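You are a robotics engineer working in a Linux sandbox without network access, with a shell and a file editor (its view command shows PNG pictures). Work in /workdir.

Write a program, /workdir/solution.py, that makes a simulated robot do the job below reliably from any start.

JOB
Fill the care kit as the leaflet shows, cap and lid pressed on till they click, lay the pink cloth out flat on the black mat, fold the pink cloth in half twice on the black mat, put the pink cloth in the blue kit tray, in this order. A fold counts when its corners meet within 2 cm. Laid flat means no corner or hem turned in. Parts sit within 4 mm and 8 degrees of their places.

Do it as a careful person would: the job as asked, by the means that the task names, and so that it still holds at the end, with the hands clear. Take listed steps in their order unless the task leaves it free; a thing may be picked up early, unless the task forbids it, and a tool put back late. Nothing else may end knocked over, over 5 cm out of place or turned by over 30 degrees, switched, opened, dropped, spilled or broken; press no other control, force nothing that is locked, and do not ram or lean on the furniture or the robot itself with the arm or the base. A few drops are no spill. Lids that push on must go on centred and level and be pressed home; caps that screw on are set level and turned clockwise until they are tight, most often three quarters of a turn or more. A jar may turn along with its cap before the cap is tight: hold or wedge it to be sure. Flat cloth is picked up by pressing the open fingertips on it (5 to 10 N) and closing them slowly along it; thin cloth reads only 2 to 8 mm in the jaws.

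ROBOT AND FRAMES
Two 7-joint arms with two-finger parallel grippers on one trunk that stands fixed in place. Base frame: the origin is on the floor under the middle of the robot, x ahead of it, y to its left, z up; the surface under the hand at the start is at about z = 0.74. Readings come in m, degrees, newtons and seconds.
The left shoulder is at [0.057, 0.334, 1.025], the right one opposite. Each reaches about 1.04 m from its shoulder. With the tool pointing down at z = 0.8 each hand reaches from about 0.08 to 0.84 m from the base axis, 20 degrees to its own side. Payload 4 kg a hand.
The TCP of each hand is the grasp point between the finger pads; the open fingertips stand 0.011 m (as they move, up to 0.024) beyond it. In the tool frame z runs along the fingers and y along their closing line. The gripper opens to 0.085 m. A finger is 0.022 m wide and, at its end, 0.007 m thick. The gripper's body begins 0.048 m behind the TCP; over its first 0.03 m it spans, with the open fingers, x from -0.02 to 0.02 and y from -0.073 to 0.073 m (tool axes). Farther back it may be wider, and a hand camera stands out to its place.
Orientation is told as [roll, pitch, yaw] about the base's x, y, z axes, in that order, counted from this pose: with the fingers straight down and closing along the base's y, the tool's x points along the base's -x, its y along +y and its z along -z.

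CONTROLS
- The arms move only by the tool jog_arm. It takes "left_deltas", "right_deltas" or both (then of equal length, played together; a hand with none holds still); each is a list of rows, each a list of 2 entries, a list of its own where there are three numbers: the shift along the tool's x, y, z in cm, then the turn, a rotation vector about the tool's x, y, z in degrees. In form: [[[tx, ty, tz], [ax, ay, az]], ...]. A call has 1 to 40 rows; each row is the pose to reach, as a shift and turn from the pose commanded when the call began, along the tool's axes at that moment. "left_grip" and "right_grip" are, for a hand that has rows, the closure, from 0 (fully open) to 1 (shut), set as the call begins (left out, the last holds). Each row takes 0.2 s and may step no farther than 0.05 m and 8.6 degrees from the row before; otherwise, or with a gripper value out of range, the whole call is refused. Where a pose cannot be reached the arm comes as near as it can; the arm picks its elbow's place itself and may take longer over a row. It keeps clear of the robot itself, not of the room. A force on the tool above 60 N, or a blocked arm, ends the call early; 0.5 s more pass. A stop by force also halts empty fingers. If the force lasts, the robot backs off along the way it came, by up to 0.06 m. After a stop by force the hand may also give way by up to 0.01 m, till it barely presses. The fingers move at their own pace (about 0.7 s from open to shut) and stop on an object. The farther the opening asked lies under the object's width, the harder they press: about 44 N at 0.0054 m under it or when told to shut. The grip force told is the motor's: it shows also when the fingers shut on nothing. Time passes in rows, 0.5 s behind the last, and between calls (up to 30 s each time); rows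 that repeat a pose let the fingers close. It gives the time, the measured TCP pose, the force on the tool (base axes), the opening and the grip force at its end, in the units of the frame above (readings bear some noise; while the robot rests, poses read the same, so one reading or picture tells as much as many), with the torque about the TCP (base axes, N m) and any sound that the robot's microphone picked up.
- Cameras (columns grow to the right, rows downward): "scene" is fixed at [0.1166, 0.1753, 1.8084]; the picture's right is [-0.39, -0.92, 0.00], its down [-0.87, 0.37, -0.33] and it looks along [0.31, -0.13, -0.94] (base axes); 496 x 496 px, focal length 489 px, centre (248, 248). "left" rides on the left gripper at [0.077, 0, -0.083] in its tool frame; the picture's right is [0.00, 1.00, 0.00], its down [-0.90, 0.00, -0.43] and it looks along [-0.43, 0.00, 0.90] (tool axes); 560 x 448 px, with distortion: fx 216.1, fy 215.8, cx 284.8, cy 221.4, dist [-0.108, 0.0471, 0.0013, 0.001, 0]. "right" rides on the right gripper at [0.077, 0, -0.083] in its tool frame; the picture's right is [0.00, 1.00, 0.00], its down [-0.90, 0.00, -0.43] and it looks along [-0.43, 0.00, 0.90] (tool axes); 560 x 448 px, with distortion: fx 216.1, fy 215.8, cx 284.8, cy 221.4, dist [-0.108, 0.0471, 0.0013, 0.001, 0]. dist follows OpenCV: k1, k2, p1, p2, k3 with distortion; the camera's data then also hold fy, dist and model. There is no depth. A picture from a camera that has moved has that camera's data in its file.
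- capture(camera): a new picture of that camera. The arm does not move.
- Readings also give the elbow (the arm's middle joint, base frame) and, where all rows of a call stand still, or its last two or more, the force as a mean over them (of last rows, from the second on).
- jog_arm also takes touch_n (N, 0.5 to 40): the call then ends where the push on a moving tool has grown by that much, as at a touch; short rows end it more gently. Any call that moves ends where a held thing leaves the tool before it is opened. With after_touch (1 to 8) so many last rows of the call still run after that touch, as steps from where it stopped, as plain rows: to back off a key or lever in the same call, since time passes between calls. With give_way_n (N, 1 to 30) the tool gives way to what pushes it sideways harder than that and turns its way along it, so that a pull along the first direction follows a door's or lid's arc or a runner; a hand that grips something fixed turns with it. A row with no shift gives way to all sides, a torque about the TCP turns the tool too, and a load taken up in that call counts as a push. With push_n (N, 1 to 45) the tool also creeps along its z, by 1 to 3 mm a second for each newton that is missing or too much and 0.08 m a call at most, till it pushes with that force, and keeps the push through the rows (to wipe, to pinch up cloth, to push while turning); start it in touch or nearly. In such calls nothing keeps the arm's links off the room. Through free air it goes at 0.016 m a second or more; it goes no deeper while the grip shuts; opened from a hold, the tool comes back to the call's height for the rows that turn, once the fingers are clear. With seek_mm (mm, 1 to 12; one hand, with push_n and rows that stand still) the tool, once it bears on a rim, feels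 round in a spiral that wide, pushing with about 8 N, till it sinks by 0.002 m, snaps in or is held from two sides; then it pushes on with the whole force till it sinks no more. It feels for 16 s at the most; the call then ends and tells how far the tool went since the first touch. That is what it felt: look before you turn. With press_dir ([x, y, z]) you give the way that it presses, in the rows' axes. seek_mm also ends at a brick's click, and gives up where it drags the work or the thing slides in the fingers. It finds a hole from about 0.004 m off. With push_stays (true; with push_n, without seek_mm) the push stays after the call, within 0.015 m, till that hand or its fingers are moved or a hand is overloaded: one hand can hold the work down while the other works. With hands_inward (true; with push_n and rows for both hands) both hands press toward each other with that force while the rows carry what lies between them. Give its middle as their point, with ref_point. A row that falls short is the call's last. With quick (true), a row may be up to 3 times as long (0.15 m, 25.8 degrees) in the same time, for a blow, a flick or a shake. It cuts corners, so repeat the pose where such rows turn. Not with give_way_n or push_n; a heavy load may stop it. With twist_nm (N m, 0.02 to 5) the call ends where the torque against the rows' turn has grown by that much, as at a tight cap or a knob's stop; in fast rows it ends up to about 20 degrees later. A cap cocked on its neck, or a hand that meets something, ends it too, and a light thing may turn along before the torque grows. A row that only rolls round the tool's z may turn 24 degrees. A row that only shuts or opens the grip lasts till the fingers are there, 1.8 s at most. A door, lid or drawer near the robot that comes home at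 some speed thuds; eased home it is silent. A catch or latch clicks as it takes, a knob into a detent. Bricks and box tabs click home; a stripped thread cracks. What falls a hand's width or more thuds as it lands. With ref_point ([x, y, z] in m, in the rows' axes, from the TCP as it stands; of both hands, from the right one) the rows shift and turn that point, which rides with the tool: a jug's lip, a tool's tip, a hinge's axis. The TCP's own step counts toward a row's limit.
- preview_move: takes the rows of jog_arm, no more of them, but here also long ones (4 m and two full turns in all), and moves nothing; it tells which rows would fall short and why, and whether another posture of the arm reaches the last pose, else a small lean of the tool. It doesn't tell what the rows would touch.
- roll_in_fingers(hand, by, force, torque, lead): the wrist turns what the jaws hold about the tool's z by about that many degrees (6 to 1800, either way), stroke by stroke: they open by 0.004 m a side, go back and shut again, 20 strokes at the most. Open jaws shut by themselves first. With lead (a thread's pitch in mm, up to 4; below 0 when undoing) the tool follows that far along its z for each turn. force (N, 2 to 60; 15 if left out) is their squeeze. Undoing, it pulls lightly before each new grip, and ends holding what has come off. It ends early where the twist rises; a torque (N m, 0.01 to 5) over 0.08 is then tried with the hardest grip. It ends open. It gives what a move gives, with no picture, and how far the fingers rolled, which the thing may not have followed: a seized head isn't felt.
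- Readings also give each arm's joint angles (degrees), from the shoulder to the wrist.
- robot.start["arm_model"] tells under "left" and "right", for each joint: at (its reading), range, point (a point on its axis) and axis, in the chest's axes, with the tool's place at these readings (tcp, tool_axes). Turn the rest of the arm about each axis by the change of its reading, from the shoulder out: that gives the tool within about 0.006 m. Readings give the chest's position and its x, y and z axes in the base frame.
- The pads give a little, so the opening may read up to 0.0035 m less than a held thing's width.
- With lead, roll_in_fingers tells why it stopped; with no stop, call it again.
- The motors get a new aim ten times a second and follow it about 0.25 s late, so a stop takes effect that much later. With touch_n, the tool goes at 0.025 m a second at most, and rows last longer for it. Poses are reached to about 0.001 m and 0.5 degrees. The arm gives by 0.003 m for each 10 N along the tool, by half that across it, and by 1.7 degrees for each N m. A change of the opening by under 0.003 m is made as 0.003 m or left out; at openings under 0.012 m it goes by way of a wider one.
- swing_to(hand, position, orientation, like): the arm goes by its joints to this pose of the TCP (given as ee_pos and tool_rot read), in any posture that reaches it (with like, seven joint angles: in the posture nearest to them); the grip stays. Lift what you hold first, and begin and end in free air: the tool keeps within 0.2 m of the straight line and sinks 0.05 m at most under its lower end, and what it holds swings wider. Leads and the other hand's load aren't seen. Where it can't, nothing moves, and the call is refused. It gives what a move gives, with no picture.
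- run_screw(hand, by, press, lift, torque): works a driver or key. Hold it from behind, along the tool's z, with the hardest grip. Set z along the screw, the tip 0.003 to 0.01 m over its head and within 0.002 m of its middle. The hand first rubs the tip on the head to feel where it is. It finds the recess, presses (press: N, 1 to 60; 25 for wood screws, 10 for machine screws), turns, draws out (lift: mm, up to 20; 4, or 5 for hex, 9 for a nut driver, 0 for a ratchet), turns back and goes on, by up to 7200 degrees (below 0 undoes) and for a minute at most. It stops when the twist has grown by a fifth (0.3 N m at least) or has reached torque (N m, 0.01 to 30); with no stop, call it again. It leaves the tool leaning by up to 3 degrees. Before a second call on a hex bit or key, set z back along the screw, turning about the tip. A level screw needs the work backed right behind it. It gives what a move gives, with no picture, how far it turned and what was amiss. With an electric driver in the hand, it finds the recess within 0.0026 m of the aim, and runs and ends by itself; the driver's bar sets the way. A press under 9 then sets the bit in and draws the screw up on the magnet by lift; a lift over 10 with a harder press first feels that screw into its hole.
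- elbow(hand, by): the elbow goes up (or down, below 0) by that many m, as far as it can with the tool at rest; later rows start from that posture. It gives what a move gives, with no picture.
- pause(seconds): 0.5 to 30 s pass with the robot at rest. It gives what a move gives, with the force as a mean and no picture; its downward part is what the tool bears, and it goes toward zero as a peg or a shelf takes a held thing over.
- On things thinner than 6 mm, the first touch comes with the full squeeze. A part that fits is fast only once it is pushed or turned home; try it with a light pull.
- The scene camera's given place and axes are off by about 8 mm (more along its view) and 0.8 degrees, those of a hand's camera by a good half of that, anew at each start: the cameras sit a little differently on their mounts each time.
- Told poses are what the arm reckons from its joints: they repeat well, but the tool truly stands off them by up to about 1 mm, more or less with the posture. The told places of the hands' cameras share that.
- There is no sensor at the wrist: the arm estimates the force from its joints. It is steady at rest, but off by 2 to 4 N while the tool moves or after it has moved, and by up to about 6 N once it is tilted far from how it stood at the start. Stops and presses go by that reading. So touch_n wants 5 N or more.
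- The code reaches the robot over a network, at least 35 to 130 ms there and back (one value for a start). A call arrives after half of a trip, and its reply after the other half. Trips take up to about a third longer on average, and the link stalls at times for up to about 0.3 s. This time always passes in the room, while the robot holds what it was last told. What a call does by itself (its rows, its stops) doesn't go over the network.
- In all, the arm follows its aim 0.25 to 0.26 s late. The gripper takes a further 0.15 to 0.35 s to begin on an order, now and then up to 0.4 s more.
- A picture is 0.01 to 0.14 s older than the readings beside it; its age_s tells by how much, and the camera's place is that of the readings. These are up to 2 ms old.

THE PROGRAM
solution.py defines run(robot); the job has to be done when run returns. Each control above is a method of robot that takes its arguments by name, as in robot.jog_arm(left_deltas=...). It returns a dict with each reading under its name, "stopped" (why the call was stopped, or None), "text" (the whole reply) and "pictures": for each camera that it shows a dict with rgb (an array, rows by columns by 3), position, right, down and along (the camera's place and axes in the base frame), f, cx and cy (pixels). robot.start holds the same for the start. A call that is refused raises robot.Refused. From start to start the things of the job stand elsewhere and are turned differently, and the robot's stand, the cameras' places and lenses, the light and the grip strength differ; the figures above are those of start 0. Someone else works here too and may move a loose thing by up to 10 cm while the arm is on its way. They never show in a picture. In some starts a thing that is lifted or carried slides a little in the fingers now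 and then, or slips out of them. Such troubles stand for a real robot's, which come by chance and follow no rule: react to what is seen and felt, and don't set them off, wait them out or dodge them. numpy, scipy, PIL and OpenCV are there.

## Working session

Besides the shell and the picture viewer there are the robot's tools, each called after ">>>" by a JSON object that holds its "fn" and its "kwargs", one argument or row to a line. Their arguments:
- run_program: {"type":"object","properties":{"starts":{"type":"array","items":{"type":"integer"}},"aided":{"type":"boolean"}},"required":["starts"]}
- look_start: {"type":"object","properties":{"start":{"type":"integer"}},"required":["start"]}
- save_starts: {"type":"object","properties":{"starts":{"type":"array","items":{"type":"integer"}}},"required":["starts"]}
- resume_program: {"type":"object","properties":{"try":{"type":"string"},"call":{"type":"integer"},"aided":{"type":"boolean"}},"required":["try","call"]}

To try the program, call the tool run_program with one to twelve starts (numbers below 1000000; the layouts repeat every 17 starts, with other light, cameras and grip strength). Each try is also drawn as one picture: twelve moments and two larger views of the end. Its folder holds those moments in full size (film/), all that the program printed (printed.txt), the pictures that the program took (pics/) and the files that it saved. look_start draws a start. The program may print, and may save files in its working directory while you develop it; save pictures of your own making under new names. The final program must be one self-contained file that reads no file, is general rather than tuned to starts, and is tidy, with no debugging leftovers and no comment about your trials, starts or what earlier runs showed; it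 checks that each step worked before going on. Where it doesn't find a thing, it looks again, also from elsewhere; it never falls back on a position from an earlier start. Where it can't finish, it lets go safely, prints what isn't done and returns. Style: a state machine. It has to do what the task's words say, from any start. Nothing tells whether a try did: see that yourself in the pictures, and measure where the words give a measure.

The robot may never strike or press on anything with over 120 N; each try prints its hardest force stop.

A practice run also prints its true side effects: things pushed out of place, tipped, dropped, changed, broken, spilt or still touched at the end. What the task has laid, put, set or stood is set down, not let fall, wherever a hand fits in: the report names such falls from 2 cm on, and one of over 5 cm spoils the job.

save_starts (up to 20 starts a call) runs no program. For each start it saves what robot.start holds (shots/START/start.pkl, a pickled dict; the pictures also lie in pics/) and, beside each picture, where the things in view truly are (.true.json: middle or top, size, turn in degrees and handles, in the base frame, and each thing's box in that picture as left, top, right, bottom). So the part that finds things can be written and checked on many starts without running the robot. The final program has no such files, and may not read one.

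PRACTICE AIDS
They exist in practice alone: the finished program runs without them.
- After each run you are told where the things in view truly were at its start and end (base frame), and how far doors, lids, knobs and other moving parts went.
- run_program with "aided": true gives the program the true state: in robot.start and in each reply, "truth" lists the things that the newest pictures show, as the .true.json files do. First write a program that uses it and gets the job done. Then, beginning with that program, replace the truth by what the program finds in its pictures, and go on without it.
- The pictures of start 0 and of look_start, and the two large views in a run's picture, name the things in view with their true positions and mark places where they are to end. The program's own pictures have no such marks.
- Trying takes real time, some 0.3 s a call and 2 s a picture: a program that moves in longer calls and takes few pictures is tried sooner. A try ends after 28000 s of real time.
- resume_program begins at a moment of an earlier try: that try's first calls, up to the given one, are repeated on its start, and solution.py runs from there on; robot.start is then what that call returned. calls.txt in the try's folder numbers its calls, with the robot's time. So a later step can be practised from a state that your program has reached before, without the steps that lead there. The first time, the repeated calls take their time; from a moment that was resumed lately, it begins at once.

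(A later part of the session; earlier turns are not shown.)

```bash
cd /workdir && for d in 074_start12 075_start12 075_start5 075_start8; do echo == $d; awk '/STATE fold_twice/{f=1} /STATE (inspect|recover)/{f=0} f' runs/$d/log.txt | awk '/^  #/{l=$0; sub(/.* r \[/,"r [",l); n++} /cloth \[/{ print n, substr(l,1,85), $0}' | sed 's/  */ /g; s/, /,/g; s/\[-*0\.[0-9],2[45]\.[0-9],[-0-9.]*\]//' | cut -c1-170 | tail -n +5 | grep ' r ' | head -17; done
```

```text
== 074_start12
6 r [397.4,215.5,766.5]  F=[-0.7,-1.6,8.3] w=32.3/1.9 cloth [[-90,-166,1],[-90,123,1],[-69,135,1],[-93,-152,1]] 0.51
7 r [396.9,215.1,767.1]  F=[1.3,-1.0,5.6] w=29.2/2.5 cloth [[-90,-165,1],[-90,121,1],[-68,133,1],[-93,-151,1]] 0.5
8 r [397.0,215.8,767.4]  F=[1.1,-0.6,6.2] w=21.6/2.0 cloth [[-92,-159,1],[-90,121,1],[-68,133,1],[-94,-146,1]] 0.49
9 r [397.3,215.7,767.6]  F=[1.4,1.1,7.9] w=16.4/2.5 cloth [[-94,-155,1],[-90,119,1],[-67,130,1],[-96,-142,1]] 0.47
10 r [397.5,215.7,767.6]  F=[-0.4,-2.0,7.4] w=10.7/1.7 cloth [[-96,-151,1],[-91,115,1],[-68,127,1],[-97,-139,2]] 0.46
11 r [397.0,215.8,767.7]  F=[1.2,0.2,7.2] w=0.0/33.1 cloth [[-95,-146,1],[-92,114,1],[-68,126,1],[-96,-138,2]] 0.43
12 r [395.4,215.5,769.7]  F=[2.6,0.5,0.2] w=0.0/33.3 cloth [[-90,-149,1],[-92,114,1],[-68,128,1],[-91,-140,2]] 0.44
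13 r [396.4,214.8,790.0]  F=[0.5,-0.1,-1.2] w=0.0/32.6 stopped in cloth [[-85,-148,1],[-92,112,1],[-67,125,1],[-86,-138,2]] 0.43
== 075_start12
9 r [392.0,199.0,780.7]  F=[-0.1,0.6,2.3] w=42.0/0.0 cloth [[-94,-179,1],[-94,114,1],[-90,114,2],[-92,-173,2]] 0.53
10 r [392.0,200.2,765.3]  F=[-2.4,-2.5,8.7] w=42.4/1.1 cloth [[-94,-179,1],[-94,114,1],[-90,114,2],[-92,-173,2]] 0.53
11 r [392.2,199.9,766.4]  F=[-0.7,-1.1,9.0] w=32.8/1.9 cloth [[-94,-177,1],[-92,114,1],[-86,113,2],[-91,-168,2]] 0.5
12 r [392.1,199.5,766.5]  F=[0.7,-0.1,7.3] w=29.6/2.6 cloth [[-94,-176,1],[-91,112,1],[-85,110,2],[-90,-167,2]] 0.49
13 r [392.2,199.6,766.9]  F=[0.9,0.6,6.4] w=20.8/1.4 cloth [[-96,-171,1],[-91,110,1],[-85,106,2],[-92,-162,2]] 0.49
14 r [392.0,199.4,767.0]  F=[-0.7,-0.1,6.8] w=17.2/2.3 cloth [[-96,-170,1],[-91,108,1],[-85,104,2],[-90,-160,2]] 0.5
15 r [392.3,199.4,766.7]  F=[1.0,-1.3,6.1] w=12.0/0.0 cloth [[-99,-162,1],[-95,101,1],[-88,97,2],[-92,-153,2]] 0.46
16 r [391.8,199.8,766.9]  F=[2.1,0.8,3.2] w=1.7/40.8 cloth [[-101,-159,1],[-95,101,1],[-88,95,2],[-93,-149,2]] 0.46
17 r [391.2,199.8,769.5]  F=[0.8,0.9,0.6] w=1.7/41.1 cloth [[-99,-160,1],[-95,101,1],[-89,96,2],[-92,-151,2]] 0.45
18 r [391.1,199.4,801.8]  F=[0.5,0.2,-2.5] w=1.7/41.1 cloth [[-94,-158,1],[-93,96,1],[-88,86,2],[-87,-146,2]] 0.45
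19 r [423.8,292.4,926.9]  F=[-1.3,-0.4,1.4] w=1.7/40.7 cloth [[48,-2,1],[24,72,1],[-50,63,35],[-46,50,35]] 0.13
20 r [423.8,104.3,768.0]  F=[-0.3,1.6,1.4] w=1.7/41.0 cloth [[43,-7,1],[78,53,1],[-47,2,1],[-44,5,1]] 0.31
21 r [423.9,104.3,767.9]  F=[-0.4,1.3,1.2] w=29.6/0.1 cloth [[43,-7,1],[77,61,1],[-51,6,1],[-44,5,1]] 0.32
22 r [424.0,80.0,768.0]  F=[-0.9,2.3,0.2] w=29.6/0.0 cloth [[43,-7,1],[77,60,1],[-50,4,1],[-44,5,1]] 0.33
23 r [423.2,79.6,822.9]  F=[0.5,-0.9,0.4] w=29.6/0.1 cloth [[43,-7,1],[77,60,1],[-50,4,1],[-44,5,1]] 0.33
24 r [400.7,-400.6,1049.6] [0.0,20.2,-159.9] F=[-0.6,0.5,0.9] w=29.6/0.0 cloth [[43,-7,1],[77,60,1],[-50,4,1],[-44,5,1]] 0.33
== 075_start5
9 r [487.5,150.0,781.1]  F=[0.8,-0.6,0.1] w=42.2/0.1 cloth [[-92,-178,1],[-92,117,1],[-91,115,2],[-91,-175,2]] 0.52
10 r [487.6,150.7,764.7]  F=[1.7,-0.2,4.7] w=42.9/0.8 cloth [[-92,-178,1],[-92,117,1],[-91,115,2],[-91,-175,2]] 0.52
11 r [488.4,150.5,765.7]  F=[0.7,-3.0,6.5] w=33.3/2.1 cloth [[-93,-176,1],[-93,116,1],[-90,112,2],[-91,-172,2]] 0.5
12 r [488.5,150.0,766.0]  F=[0.9,-1.7,6.4] w=30.4/3.6 cloth [[-92,-176,1],[-92,114,1],[-89,110,2],[-89,-170,2]] 0.5
13 r [488.1,151.6,766.7]  F=[0.5,-0.6,6.8] w=22.4/0.9 cloth [[-96,-169,1],[-91,113,1],[-88,107,2],[-92,-163,2]] 0.5
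14 r [488.3,150.8,766.8]  F=[0.7,0.2,5.9] w=17.3/1.0 cloth [[-96,-167,1],[-92,110,1],[-88,104,2],[-92,-161,2]] 0.49
15 r [488.4,151.6,766.7]  F=[0.9,-0.6,7.5] w=11.2/0.2 cloth [[-98,-163,1],[-93,108,1],[-88,101,2],[-92,-156,2]] 0.47
16 r [488.3,151.2,766.7]  F=[0.2,-0.6,2.7] w=3.2/13.6 cloth [[-100,-160,1],[-97,103,1],[-90,97,2],[-93,-153,2]] 0.45
17 r [486.9,150.1,769.2]  F=[0.9,0.3,-0.5] w=2.9/13.5 cloth [[-99,-160,1],[-98,101,1],[-91,96,2],[-93,-153,2]] 0.44
18 r [487.7,150.4,802.2]  F=[0.9,0.5,-1.3] w=2.9/13.9 cloth [[-99,-151,1],[-100,90,1],[-94,85,2],[-93,-143,2]] 0.42
19 r [523.4,243.9,926.9]  F=[1.1,-1.0,-0.4] w=2.9/13.4 cloth [[-66,47,30],[-61,66,29],[-55,71,39],[-47,47,37]] 0.11
20 r [524.7,57.8,771.9]  F=[-0.9,1.9,3.9] w=3.5/31.1 cloth [[-57,-26,1],[-55,7,1],[-48,4,6],[-35,-32,1]] 0.23
21 r [524.9,57.8,771.8]  F=[0.2,-0.1,-0.4] w=30.1/0.1 cloth [[-58,-28,1],[-58,8,1],[-54,6,3],[-35,-33,1]] 0.24
22 r [523.5,30.3,768.6]  F=[0.7,-0.5,0.2] w=30.1/0.0 cloth [[-57,-27,1],[-56,6,1],[-55,1,7],[-35,-33,1]] 0.24
23 r [524.9,33.0,826.6]  F=[-0.6,-0.5,-1.2] w=30.1/0.1 cloth [[-57,-27,1],[-56,7,1],[-55,1,6],[-35,-33,1]] 0.25
24 r [399.8,-400.2,1049.2] [0.0,20.2,-160.2] F=[0.6,1.0,-0.5] w=30.1/0.1 cloth [[-57,-27,1],[-56,7,1],[-55,1,6],[-35,-33,1]] 0.25
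== 075_start8
9 r [490.4,48.5,781.0]  F=[0.8,0.6,-1.7] w=42.4/0.1 cloth [[-92,-174,1],[-93,120,1],[-93,112,2],[-87,-174,14]] 0.51
10 r [490.1,49.3,763.5]  F=[-0.3,-1.5,5.3] w=42.8/0.8 cloth [[-92,-174,1],[-93,120,1],[-93,112,2],[-87,-174,14]] 0.51
11 r [490.5,50.0,764.5]  F=[0.0,-1.0,5.9] w=35.2/1.9 cloth [[-92,-174,1],[-93,119,1],[-92,109,2],[-87,-171,13]] 0.51
12 r [490.7,49.6,765.0]  F=[-0.4,-1.3,7.4] w=30.0/3.1 cloth [[-91,-173,1],[-93,116,1],[-92,106,2],[-85,-169,13]] 0.5
13 r [491.0,51.5,766.0]  F=[-0.9,-0.1,9.8] w=24.0/0.7 cloth [[-93,-170,1],[-91,116,1],[-89,105,2],[-88,-163,13]] 0.5
14 r [490.9,52.1,767.2]  F=[0.4,0.3,10.8] w=18.0/3.6 cloth [[-94,-167,1],[-91,114,1],[-88,102,2],[-89,-160,13]] 0.49
15 r [491.3,50.2,765.4]  F=[2.9,0.5,7.5] w=11.6/0.5 cloth [[-101,-154,1],[-95,105,1],[-92,95,2],[-94,-148,13]] 0.47
16 r [490.8,49.3,765.3]  F=[1.1,-0.8,5.3] w=4.0/8.1 cloth [[-99,-155,1],[-96,99,1],[-89,95,2],[-90,-149,13]] 0.43
17 r [490.0,48.8,766.9]  F=[1.1,0.9,0.7] w=4.0/8.5 cloth [[-99,-155,1],[-96,99,1],[-89,96,2],[-90,-149,13]] 0.43
18 r [489.7,49.2,801.6]  F=[1.2,0.4,0.1] w=3.6/8.2 cloth [[-97,-147,1],[-98,88,1],[-91,84,2],[-89,-142,12]] 0.42
19 r [523.7,141.9,926.7]  F=[0.1,-0.1,-0.4] w=3.6/8.1 cloth [[-61,48,31],[-55,49,30],[-51,61,37],[-45,36,39]] 0.1
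20 r [525.3,-45.1,770.7]  F=[2.2,1.2,4.8] w=3.6/35.8 cloth [[-53,6,2],[-53,8,2],[-49,5,4],[-43,1,1]] 0.23
21 r [525.5,-44.5,772.0]  F=[1.1,0.9,-0.4] w=30.4/0.0 cloth [[-53,6,2],[-54,8,2],[-51,6,4],[-43,0,1]] 0.24
22 r [524.0,-71.3,768.0]  F=[2.0,2.7,0.6] w=30.4/0.1 cloth [[-52,5,2],[-52,6,2],[-50,-2,4],[-43,0,1]] 0.26
23 r [525.8,-69.7,825.7]  F=[0.7,-0.3,-2.0] w=30.4/0.0 cloth [[-52,5,2],[-52,6,2],[-50,-2,4],[-43,0,1]] 0.26
24 r [399.7,-399.5,1050.6] [-0.1,19.9,-160.2] F=[1.5,0.6,-1.2] w=30.4/0.2 cloth [[-52,5,2],[-52,6,2],[-50,-2,4],[-43,0,1]] 0.26
```

```bash
cd /workdir && cat dev/res.py; cat dev/off.py; grep -n -E 'STATE|align|capture' runs/075_start12/log.txt | head -60 | cut -c1-150; cat runs/075_start12/calls.txt | sed -n '1,3p;86,92p' | cut -c1-150
```

```text
# ---- set-up for resumed experiments (aided): truth for mat and tray, no obstacles
def setup(robot, mat=(0.432, 0.08), mount=(0.00025,0.00195,-0.0047,0.00213,-0.0015,0.0072)):
    robot.start = robot.pause(seconds=0.5)
    hands = Hands(robot); kit = KitJob(hands); hands.mounts['left'] = np.array(mount)
    kit.tray = Place(np.array([mat[0] - .007, mat[1] - .34, TABLE]))
    for n in KIT_ORDER: kit.seated[n] = kit.tray.local(kit.seat_of(n))
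    job = SPY.job = ClothJob(hands, kit.tray, kit.standing())
    job.mat = Place(at(mat, TABLE))
    job.room = Room(job.mat, [], job.tray, job.standing)
    job.room.gaps = np.maximum(job.mat.origin[0] + 0.25 - square(job.mat.origin + grid(0.6, Room.STEP))[..., 0], 0)
    return job
def variant():
    f = '/workdir/dev/counter'; n = int(open(f).read()); open(f, 'w').write(str(n + 1)); return n
def shot(job, tag, hand='left'):
    v = job.hands.look(hand); cv2.imwrite(f'shot_{SPY.n:03d}_{tag}.png', v.rgb[..., ::-1].astype(np.uint8)); return v
def say(job, tag):
    print('SAY', tag, _i(SPY.C() - job.mat.origin), 'top', _i(SPY.T('cloth')['top_z'] - TABLE), SPY.T('cloth')['lies_open'])
import glob, json, pickle, os, sys, time
_src = ''.join(open(f).read() for f in sorted(glob.glob('/workdir/src/*.py')))
exec(compile(_src, '/workdir/v/built.py', 'exec')); open('/workdir/v/built.py', 'w').write(_src)
def load(run, tag):
    f = glob.glob(f'/workdir/runs/{run}/cap_*_{tag}.pkl')
    return pickle.load(open(f[0], 'rb')) if f else (None, None)
def sheet(L, cols, name='/workdir/v/m.png'):
    L = [np.clip(x, 0, 255).astype(np.uint8) for x in L]
    L = [np.dstack([x] * 3) if x.ndim == 2 else x for x in L]
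    while len(L) % cols: L.append(np.zeros_like(L[0]))
    cv2.imwrite(name, np.vstack([np.hstack(L[i:i + cols]) for i in range(0, len(L), cols)])[:, :, ::-1])
NAMES = dict(tin='silver polish tin', blower='red dust blower', mist='blue mist bottle', lid='purple tin lid', cap='orange pump cap', brush='yellow port brush', swab='green swab tube', dropper='brown dropper bottle')

def cap(d, n, opening=0.085):
    """(View, truth dict) of capture n of run folder d"""
    c = pickle.load(open(f'/workdir/runs/{d}/cap_{n:03d}.pkl', 'rb'))
    if len(c) == 4:
        pic, o, m, t = c
        A = np.array([pic['right'], pic['down'], pic['along']]).T @ np.array([[0, 1, 0], [-.9026, 0, -.4305], [-.4305, 0, .9026]])
        r, p, h = Rotation.from_matrix(A * [1, -1, -1]).as_euler('xyz', degrees=True)
        pose = Pose(o, h, -p, r).holding(CAMERA_ON_TOOL, o)
    else:
        pic, q, opening, m, t = c; pose = Pose(*q)
    return View(pic, pose, opening, m), {x['name']: x for x in t or []}
1:STATE begin t=0.0 wall=0
5:STATE calibrate t=13.7 wall=20
6:STATE find_tray t=13.7 wall=20
8:  #5 capture right
9:    align ([477.5, -105.4], 0.89, [], 0.96)
11:  #7 capture right
13:  #9 capture right
15:  #11 capture right
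17:  #13 capture right
18:    align ([474.3, -110.6], -0.05, [-0.6, 5.2, 11.9, 2.4, 3.4, -2.4], 1.0)
19:STATE begin t=30.4 wall=55
21:STATE calibrate t=35.0 wall=63
23:  #16 capture left
26:  #18 capture left
29:  #20 capture left
32:  #22 capture left
35:  #24 capture left
38:  #26 capture left
39:    align ([481.4, 229.6], 0.02, [-1.2, 3.1, -1.1, 5.3, -0.6, -1.0], 1.01)
40:STATE inspect t=55.8 wall=103
43:  #28 capture left
47:  #30 capture left
51:  #32 capture left
56:STATE draw_out t=63.7 wall=123
70:STATE inspect t=83.2 wall=201
73:  #40 capture left
78:STATE smooth t=85.8 wall=208
90:STATE inspect t=97.8 wall=247
93:  #47 capture left
98:STATE smooth t=100.8 wall=254
110:STATE inspect t=112.0 wall=281
113:  #54 capture left
118:STATE smooth t=114.9 wall=288
130:STATE inspect t=126.3 wall=319
133:  #61 capture left
138:STATE centre t=129.4 wall=328
150:STATE inspect t=139.2 wall=356
153:  #68 capture left
158:STATE fold_once t=141.8 wall=364
163:  #71 capture right
199:STATE inspect t=185.3 wall=540
202:  #89 capture left
208:STATE fold_twice t=189.1 wall=549
213:  #92 capture right
223:  #97 capture right
259:STATE inspect t=230.7 wall=773
262:  #115 capture left
1 7.5 s swing_to
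2 12.9 s swing_to
3 13.7 s jog_arm
86 181.4 s jog_arm
87 185.3 s jog_arm
88 189.1 s jog_arm
89 189.1 s capture
90 192.7 s jog_arm
91 197.1 s jog_arm
92 197.2 s capture
```

```bash
cd /workdir && wc -l src/*.py dev/*.py && cat dev/mk.sh
```

```text
    89 src/00_head.py
   185 src/10_hands.py
   161 src/20_view.py
   182 src/30_kitsee.py
   242 src/40_cloth.py
   238 src/50_job.py
   229 src/60_clothmoves.py
   239 src/61_clothjob.py
    10 src/90_run.py
    25 dev/base3.py
    75 dev/base5.py
    28 dev/base8.py
    24 dev/e11.py
    45 dev/e12.py
    13 dev/e13.py
     8 dev/e14.py
     6 dev/e15.py
    23 dev/e16.py
    19 dev/e17.py
     4 dev/e18.py
    59 dev/e19.py
    58 dev/e20.py
    27 dev/e21.py
    37 dev/e22.py
     2 dev/e23.py
     3 dev/e24.py
     6 dev/e25.py
    12 dev/e26.py
     5 dev/e27.py
    46 dev/e28.py
    12 dev/e29.py
    10 dev/e30.py
    26 dev/evalspot.py
    75 dev/exp1.py
    18 dev/exp10.py
    24 dev/exp2.py
   126 dev/exp3.py
    70 dev/exp4.py
   138 dev/exp5.py
    31 dev/exp6.py
    40 dev/exp7.py
    38 dev/exp8.py
    26 dev/exp9.py
    36 dev/f2.py
    12 dev/inhand.py
    12 dev/last.py
    71 dev/lib0.py
   173 dev/lib1.py
     9 dev/look1.py
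    17 dev/mm.py
    16 dev/mo.py
    23 dev/mont.py
     8 dev/nokit.py
    24 dev/off.py
   823 dev/old_built.py
    15 dev/p2.py
    28 dev/p3.py
   189 dev/p4.py
    24 dev/p5.py
    19 dev/res.py
    12 dev/rows.py
   118 dev/spy.py
    20 dev/t1.py
    89 dev/vis1.py
    10 dev/zoom.py
     8 dev/zs.py
  4490 total
#!/bin/bash
# mk.sh [extra dev files]: build solution.py with the development wrapper
cd /workdir; cat src/*.py dev/spy.py "$@" > solution.py; python3 -m py_compile solution.py
```

```bash
cd /workdir && cat src/00_head.py src/10_hands.py src/20_view.py
```

```text
"""Fills the care kit, then lays the pink cloth flat, folds it twice and puts it in the tray.

The job is a state machine (class Job). Every state looks before it acts and looks again
afterwards; what it sees decides which state comes next. Lengths are in m, angles in degrees.
"""
import itertools
import math
from dataclasses import dataclass, replace
from functools import cached_property

import cv2
import numpy as np
from scipy.ndimage import distance_transform_edt, gaussian_filter1d, map_coordinates
from scipy.optimize import least_squares
from scipy.spatial.transform import Rotation

TABLE = 0.74
UP = np.array([0.0, 0.0, 1.0])
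SHOULDER = {'left': np.array([0.06, 0.33, 1.025]), 'right': np.array([0.06, -0.33, 1.025])}
CAMERA_ON_TOOL = np.array([0.077, 0.0, -0.083])
FULL_OPENING = 0.085


# ---------------------------------------------------------------------------- geometry

def norm(v):
    return np.linalg.norm(v, axis=-1)


def unit(v):
    return v / norm(v)[..., None]


def bearing(v):
    return math.degrees(math.atan2(v[1], v[0]))


def towards(angle):
    return np.array([math.cos(math.radians(angle)), math.sin(math.radians(angle)), 0.0])


def wrap(angle):
    return (angle + 180) % 360 - 180


def at(point, z):
    return np.array([point[0], point[1], z], float)


def spin(angle):
    c, s, _ = towards(angle)
    return np.array([[c, -s, 0], [s, c, 0], [0, 0, 1]])


def ring(count):
    """Level unit vectors all the way round."""
    return np.array([towards(360 * k / count) for k in range(count)])


def grid(half, step):
    """Level offsets that cover a square, row by row."""
    ticks = np.arange(-half, half + step / 2, step)
    return np.stack(np.meshgrid(ticks, ticks, [0.0], indexing='ij'), -1).reshape(-1, 3)


def square(values):
    """Values that belong to a grid, as an image."""
    return values.reshape(2 * (math.isqrt(len(values)),) + values.shape[1:])


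def ramp(value, zero, one):
    """0 at zero, 1 at one, a straight line between them."""
    return np.clip((value - zero) / (one - zero), 0, 1)


@dataclass(frozen=True, eq=False)
class Place:
    """Where a flat thing lies and how it is turned."""
    origin: np.ndarray
    turn: float = 0.0

    def world(self, local):
        return self.origin + np.asarray(local) @ spin(self.turn).T

    def local(self, point):
        return (point - self.origin) @ spin(self.turn)

    def way(self, angle):
        return towards(self.turn + angle)


# ---------------------------------------------------------------------------- hands

SHORT = 'the hand fell short'


class Interrupted(Exception):
    """A move did not get where it should: something was in the way, or left the fingers."""


class GiveUp(Exception):
    """The job cannot be finished."""


def tip_length(opening):
    """How far the fingertips stand beyond the grasp point."""
    return 0.0245 - 0.0135 * (opening / FULL_OPENING) ** 3


def hand_pieces(opening):
    """Points all over each piece of the hand (fingers, body, wrist, camera), in the tool's axes."""
    gap, tip = opening / 2, tip_length(opening)
    boxes = [((-0.011, 0.011), (gap, gap + 0.008), (-0.016, tip)),
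             ((-0.012, 0.012), (gap, gap + 0.018), (-0.026, -0.012)),
             ((-0.020, 0.020), (gap * 0.8, gap + 0.032), (-0.048, -0.026)),
             ((-0.020, 0.020), (0, 0.073), (-0.080, -0.048)),
             ((-0.040, 0.040), (0, 0.060), (-0.200, -0.080)),
             ((0.040, 0.100), (0, 0.030), (-0.120, -0.066))]
    halves = [np.array(list(itertools.product(*(np.linspace(low, high, 2 + int((high - low) / 0.014))
                                                for low, high in box)))) for box in boxes]
    return [half * [1, side, 1] for half in halves for side in (1, -1)]


@dataclass(frozen=True, eq=False)
class Pose:
    """A hand's grasp point. Its camera stands out toward heading and the fingers close across that;
    pitch leans the fingers toward the heading, roll to the left of it."""
    point: np.ndarray
    heading: float = 0.0
    pitch: float = 0.0
    roll: float = 0.0

    @property
    def angles(self):
        return np.array([self.heading, self.pitch, self.roll])

    @property
    def axes(self):
        turn = Rotation.from_euler('xyz', [self.roll, -self.pitch, self.heading], degrees=True)
        return turn.as_matrix() * [1, -1, -1]

    @property
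    def tip(self):
        return self.point + self.axes[:, 2] * tip_length(0)

    def shifted(self, shift):
        return replace(self, point=self.point + shift)

    def at_least(self, z):
        return self.shifted(UP * max(0, z - self.point[2]))

    def holding(self, on_tool, point):
        """The same attitude, with the point on_tool (in the tool's axes) at point."""
        return replace(self, point=point - self.axes @ on_tool)

    def blend(self, other, share):
        return Pose(self.point + (other.point - self.point) * share,
                    *(self.angles + (other.angles - self.angles) * share))


def azimuth(hand, point):
    return bearing(point - SHOULDER[hand])


def reachable(hand, pose):
    wrist = norm(pose.point - 0.31 * pose.axes[:, 2] - SHOULDER[hand])
    return 0.28 < wrist < 0.712 and abs(pose.heading - azimuth(hand, pose.point)) <= 135


LEANS = sorted(itertools.product(range(-60, 61, 3), repeat=2), key=lambda lean: math.hypot(*lean))


def reaching(hand, on_tool, point, heading, pitch=0.0):
    """The pose that has on_tool at point and leans no more than the arm needs."""
    poses = (Pose(point, heading, pitch + p, r).holding(on_tool, point) for p, r in LEANS)
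    return next((pose for pose in poses if reachable(hand, pose)), Pose(point, heading, pitch).holding(on_tool, point))


class Hands:
    """Both arms, moved in base coordinates."""

    def __init__(self, robot):
        self.robot = robot
        self.reading = robot.start
        self.mounts = {hand: np.zeros(6) for hand in SHOULDER}
        self.pose = {hand: self.measured(hand) for hand in SHOULDER}  # as last commanded

    def measured(self, hand):
        point = np.array(self.reading[hand + '_ee_pos'], float)
        roll, pitch, yaw = self.reading[hand + '_tool_rot']
        ahead = azimuth(hand, point)
        return Pose(point, ahead + wrap(yaw + 180 - ahead), pitch, -roll)

    def track(self, hand, aim):
        """Keeps the commanded pose, and lets the readings slowly correct it."""
        now = self.measured(hand)
        close = norm(now.point - aim.point) < 0.002 and norm(now.angles - aim.angles) < 1.2
        self.pose[hand] = aim.blend(now, 0.2) if close else now

    def opening(self, hand):
        return self.reading[hand + '_gripper_width']

    def look(self, hand):
        picture = self.robot.capture(camera=hand)['pictures'][hand]
        return View(picture, self.measured(hand), self.opening(hand), self.mounts[hand])

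    def heard_click(self):
        return any(word in self.reading['text'].partition('heard')[2] for word in ('snap', 'click'))

    def play(self, paths, opening=None, **options):
        """Runs a list of poses for each hand, one a row. Returns why it stopped early, or None."""
        for first in range(0, len(next(iter(paths.values()))), 40):
            call = {}
            for hand, path in paths.items():
                now = self.pose[hand]
                call[hand + '_deltas'] = [[((pose.point - now.point) @ now.axes * 100).tolist(),
                                           Rotation.from_matrix(now.axes.T @ pose.axes).as_rotvec(degrees=True).tolist()]
                                          for pose in path[first:first + 40]]
                if opening is not None:
                    call[hand + '_grip'] = float(np.clip(1 - opening / FULL_OPENING, 0, 1))
            self.reading = self.robot.jog_arm(**call, **options)
            for hand, path in paths.items():
                aim = path[first:first + 40][-1]
                self.track(hand, aim)
                if self.reading['stopped'] or norm(self.pose[hand].point - aim.point) > 0.008 and 'push_n' not in options:
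                    return self.reading['stopped'] or SHORT
        return None

    def paths(self, ways, step):
        """Straight lines through each hand's waypoints, cut into rows that keep the hands in step."""
        ways = {hand: [self.pose[hand]] + (way if isinstance(way, list) else [way]) for hand, way in ways.items()}
        paths = {hand: [] for hand in ways}
        for k in range(1, len(next(iter(ways.values())))):
            rows = max(math.ceil(max(norm(way[k].point - way[k - 1].point) / step,
                                     norm(way[k].angles - way[k - 1].angles) / 7.2, 0.01)) for way in ways.values())
            for hand, way in ways.items():
                paths[hand] += [way[k - 1].blend(way[k], (row + 1) / rows) for row in range(rows)]
        return paths

    def move(self, step=0.04, opening=None, **ways):
        """Moves through free air; a hand is given a pose or a list of them."""
        paths = self.paths(ways, step)
        stopped = self.play({hand: path + path[-1:] for hand, path in paths.items()}, opening)
        if stopped == SHORT:  # after a press the arm's aim lies deeper than its readings
            stopped = self.play(self.paths({hand: path[-1] for hand, path in paths.items()}, step), opening)
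        if stopped:
            raise Interrupted(stopped)

    def feel(self, hand, pose, force=6):
        """Moves slowly toward pose; tells whether the hand met something on the way."""
        return bool(self.play(self.paths({hand: pose}, 0.004), touch_n=force))

    def press(self, hand, force, rows, opening=None, **options):
        """Presses straight down through the rows: a list of poses, or a number of rows to stand still for."""
        now = self.pose[hand]
        path = [now] * rows if isinstance(rows, int) else rows
        return self.play({hand: path}, opening, push_n=force, press_dir=(-UP @ now.axes).tolist(), **options)

    def bear_down(self, paths, opening=None):
        """Aims the hands at poses within the table, so that the arms' give sets the force on it."""
        self.play(paths, opening)
        if not self.reading['stopped']:
            self.pose.update({hand: path[-1] for hand, path in paths.items()})

    def set_opening(self, opening, *hands):
        self.play({hand: [self.pose[hand]] for hand in hands}, opening)

    def swing(self, hand, pose):
        """Goes to pose by the joints, elbow up and the wrist in the middle of its range."""
        sign, ahead = (1 if hand == 'right' else -1), azimuth(hand, pose.point)
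        self.reading = self.robot.swing_to(
            hand=hand, position=pose.point.tolist(), orientation=[-pose.roll, pose.pitch, wrap(pose.heading + 180)],
            like=[sign * ahead, 0, 0, 105, 0, 55, sign * (pose.heading - ahead)])
        self.track(hand, pose)


# ---------------------------------------------------------------------------- pictures

TABLE_COLOUR = np.array([77.0, 145.0, 123.0])
COLOURS = ('table', 'tray', 'grey', 'white', 'dark', 'red', 'orange', 'brown', 'yellow', 'green',
           'blue', 'purple')


def sort_colours(rgb):
    """How well each pixel fits each of COLOURS, with the green table as the white balance."""
    red, green, blue = np.moveaxis(rgb, -1, 0)
    table = rgb[(green > 1.4 * red) & (green > 0.98 * blue) & (green > 50)]
    gain = TABLE_COLOUR / np.median(table, 0) if len(table) > 500 else 1.0
    balanced = (cv2.GaussianBlur(rgb, (0, 0), 0.6) * gain / 255).astype(np.float32)
    hue, sat, value = np.moveaxis(cv2.cvtColor(balanced, cv2.COLOR_RGB2HSV), -1, 0)

    def tint(middle, half, least):
        return ramp(np.abs(wrap(hue - middle)), half + 8, half) * ramp(sat, least - 0.12, least)

    pale = ramp(sat, 0.36, 0.24)
    glare = np.maximum(tint(42, 20, 0.2), pale) * ramp(value, 0.55, 0.7)
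    return np.stack([
        tint(161, 7, 0.33), tint(217, 10, 0.36), pale * ramp(value, 0.22, 0.32),
        pale * ramp(value, 0.36, 0.52), np.maximum(ramp(value, 0.2, 0.13), pale * ramp(value, 0.5, 0.4)),
        tint(0, 9, 0.55), np.maximum(tint(33, 14, 0.3) * ramp(value, 0.4, 0.55), glare), tint(27, 15, 0.42),
        tint(60, 12, 0.5), tint(134, 11, 0.5), tint(212, 10, 0.62), tint(270, 15, 0.28)], -1)


class View:
    """A picture by the camera of the hand at pose. mount (a turn and a shift) corrects the camera's place."""

    def __init__(self, picture, pose, opening, mount):
        self.rgb = picture['rgb'].astype(np.float32)
        self.told_origin = pose.point + pose.axes @ CAMERA_ON_TOOL
        self.told_axes = Rotation.from_matrix(
            np.array([picture['right'], picture['down'], picture['along']]).T).as_matrix()
        self.focal = np.array([picture['f'], picture.get('fy', picture['f'])])
        self.centre = np.array([picture['cx'], picture['cy']]) - 0.5
        self.dist = np.array(picture.get('dist', np.zeros(5)), float)
        self.remount(mount)
        self.colours = sort_colours(self.rgb)
        hidden = np.pad(np.zeros(np.subtract(self.rgb.shape[:2], 2), np.uint8), 1, constant_values=1)
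        for piece in hand_pieces(opening)[:8]:
            pixels = self.project(pose.point + piece @ pose.axes.T)
            cv2.fillConvexPoly(hidden, cv2.convexHull(pixels.astype(np.int32)), 1)
        self.free = cv2.dilate(hidden, np.ones((9, 9))) == 0

    def remount(self, mount):
        self.axes = self.told_axes @ Rotation.from_rotvec(mount[:3]).as_matrix()
        self.origin = self.told_origin + self.told_axes @ mount[3:]

    def project(self, points):
        local = (points - self.origin) @ self.axes
        depth = np.maximum(local[..., 2], 1e-3)
        x, y = local[..., 0] / depth, local[..., 1] / depth
        k1, k2, p1, p2, k3 = self.dist
        r2 = np.minimum(x * x + y * y, 6.0)
        gain = 1 + r2 * (k1 + r2 * (k2 + r2 * k3))
        bent = np.stack([x * gain + 2 * p1 * x * y + p2 * (r2 + 2 * x * x),
                         y * gain + 2 * p2 * x * y + p1 * (r2 + 2 * y * y)], -1)
        return bent * self.focal + self.centre

    def pixels(self, points):
        u, v = np.moveaxis(np.rint(self.project(points).clip(-1, 1e4)).astype(int), -1, 0)
        return v.clip(0, self.rgb.shape[0] - 1), u.clip(0, self.rgb.shape[1] - 1)

    def shows(self, points):
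        return self.free[self.pixels(points)]

    def sample(self, image, points):
        pixels = np.moveaxis(self.project(points)[..., ::-1], -1, 0)
        return map_coordinates(image, pixels, order=1, mode='nearest')

    def colour_at(self, points, colour):
        """How well the points fit a colour, given by its name or by one number for each point."""
        return self.colours[(*self.pixels(points), COLOURS.index(colour) if isinstance(colour, str) else colour)]

    def edges(self, image, points, normals, span):
        """For each point: how far along its normal the image rises most steeply, and by how much."""
        step = 0.0002
        offsets = np.arange(-span - 0.002, span + 0.002, step)
        profile = self.sample(image, points[:, None] + offsets[:, None] * normals[:, None])
        slope = gaussian_filter1d(profile, 3.0, axis=1, order=1, mode='nearest')
        peak = slope[:, 10:-10].argmax(1) + 10
        before, top, after = (slope[np.arange(len(points)), peak + k] for k in (-1, 0, 1))
        fine = np.clip(0.5 * (before - after) / np.minimum(before - 2 * top + after, -1e-9), -1, 1)
        clear = (top >= before) & (top >= after) & self.shows(points)
        return offsets[peak] + step * fine, top * clear


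def opened(mask, size):
    """The mask without what is thinner than size."""
    return cv2.morphologyEx(mask.astype(np.uint8), cv2.MORPH_OPEN, np.ones((size, size))) > 0


def largest(mask):
    """The mask's largest connected patch."""
    count, labels, stats, _ = cv2.connectedComponentsWithStats(mask.astype(np.uint8))
    return labels == 1 + stats[1:, cv2.CC_STAT_AREA].argmax() if count > 1 else mask


def spot_rectangle(view, colour, z, least_area):
    """The middle, the sides and the turn of the largest patch of this colour at height z, or None."""
    cells = at(view.origin, z) + grid(0.5, 0.005)
    patch = cells[largest(opened(square(view.shows(cells) & (view.colour_at(cells, colour) > 0.5)), 7)).ravel()]
    return cv2.minAreaRect(patch[:, :2].astype(np.float32)) if len(patch) * 0.005 ** 2 > least_area else None


@dataclass(frozen=True, eq=False)
class Outline:
    """Points on a thing's edges, in its own frame; the normals lead to where shade(rgb) is higher."""
    points: np.ndarray
    normals: np.ndarray
    shade: np.ndarray


def rectangle(low, high, z):
    """Points on a rectangle's sides, clear of its corners, and their outward normals."""
    points, normals = [], []
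    for along, across in ((0, 1), (1, 0)):
        for side, sign in ((low, -1), (high, 1)):
            for t in np.linspace(low[along] + 0.015, high[along] - 0.015, 24):
                points.append(np.eye(3)[along] * t + np.eye(3)[across] * side[across] + UP * z)
                normals.append(np.eye(3)[across] * sign)
    return np.array(points), np.array(normals)


def align(outline, place, views, mount=None):
    """Moves place till the outline lies on the edges in the views; corrects mount too if given.

    Returns the place, the mount and the share of the outline in view that found its edge.
    """
    def placed(x):
        return Place(at(x[:2], place.origin[2]), math.degrees(x[2]))

    def misfits(x):
        moved = placed(x).world(outline.points)
        found = [] if mount is None else [x[3:6] / 0.03, x[6:] / 0.02]
        for view, (keep, pixels, across) in zip(views, seen):
            if mount is not None:
                view.remount(x[3:])
            found.append(((view.project(moved[keep]) - pixels) * across).sum(1))
        return np.concatenate(found)

    x = np.r_[place.origin[:2], math.radians(place.turn), [] if mount is None else mount]
    for span in (0.014, 0.008, 0.004, 0.002, 0.002):
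        points, normals = placed(x).world(outline.points), outline.normals @ spin(placed(x).turn).T
        seen = []
        for view in views:
            offsets, strength = view.edges(view.rgb @ outline.shade, points, normals, span)
            keep = strength > 0.35
            edge = (points + offsets[:, None] * normals)[keep]
            pixels = view.project(edge)
            tangent = unit(view.project(edge + 0.001 * np.cross(UP, normals[keep])) - pixels)
            seen.append((keep, pixels, tangent[:, ::-1] * [1, -1]))
        if sum(keep.sum() for keep, _, _ in seen) < 30:
            return place, mount, 0.0
        x = least_squares(misfits, x, loss='cauchy', f_scale=150 * span, x_scale=0.001).x
    good = (np.abs(misfits(x)) < 0.8).sum() / sum(view.shows(points).sum() for view in views)
    return placed(x), x[3:], good
```

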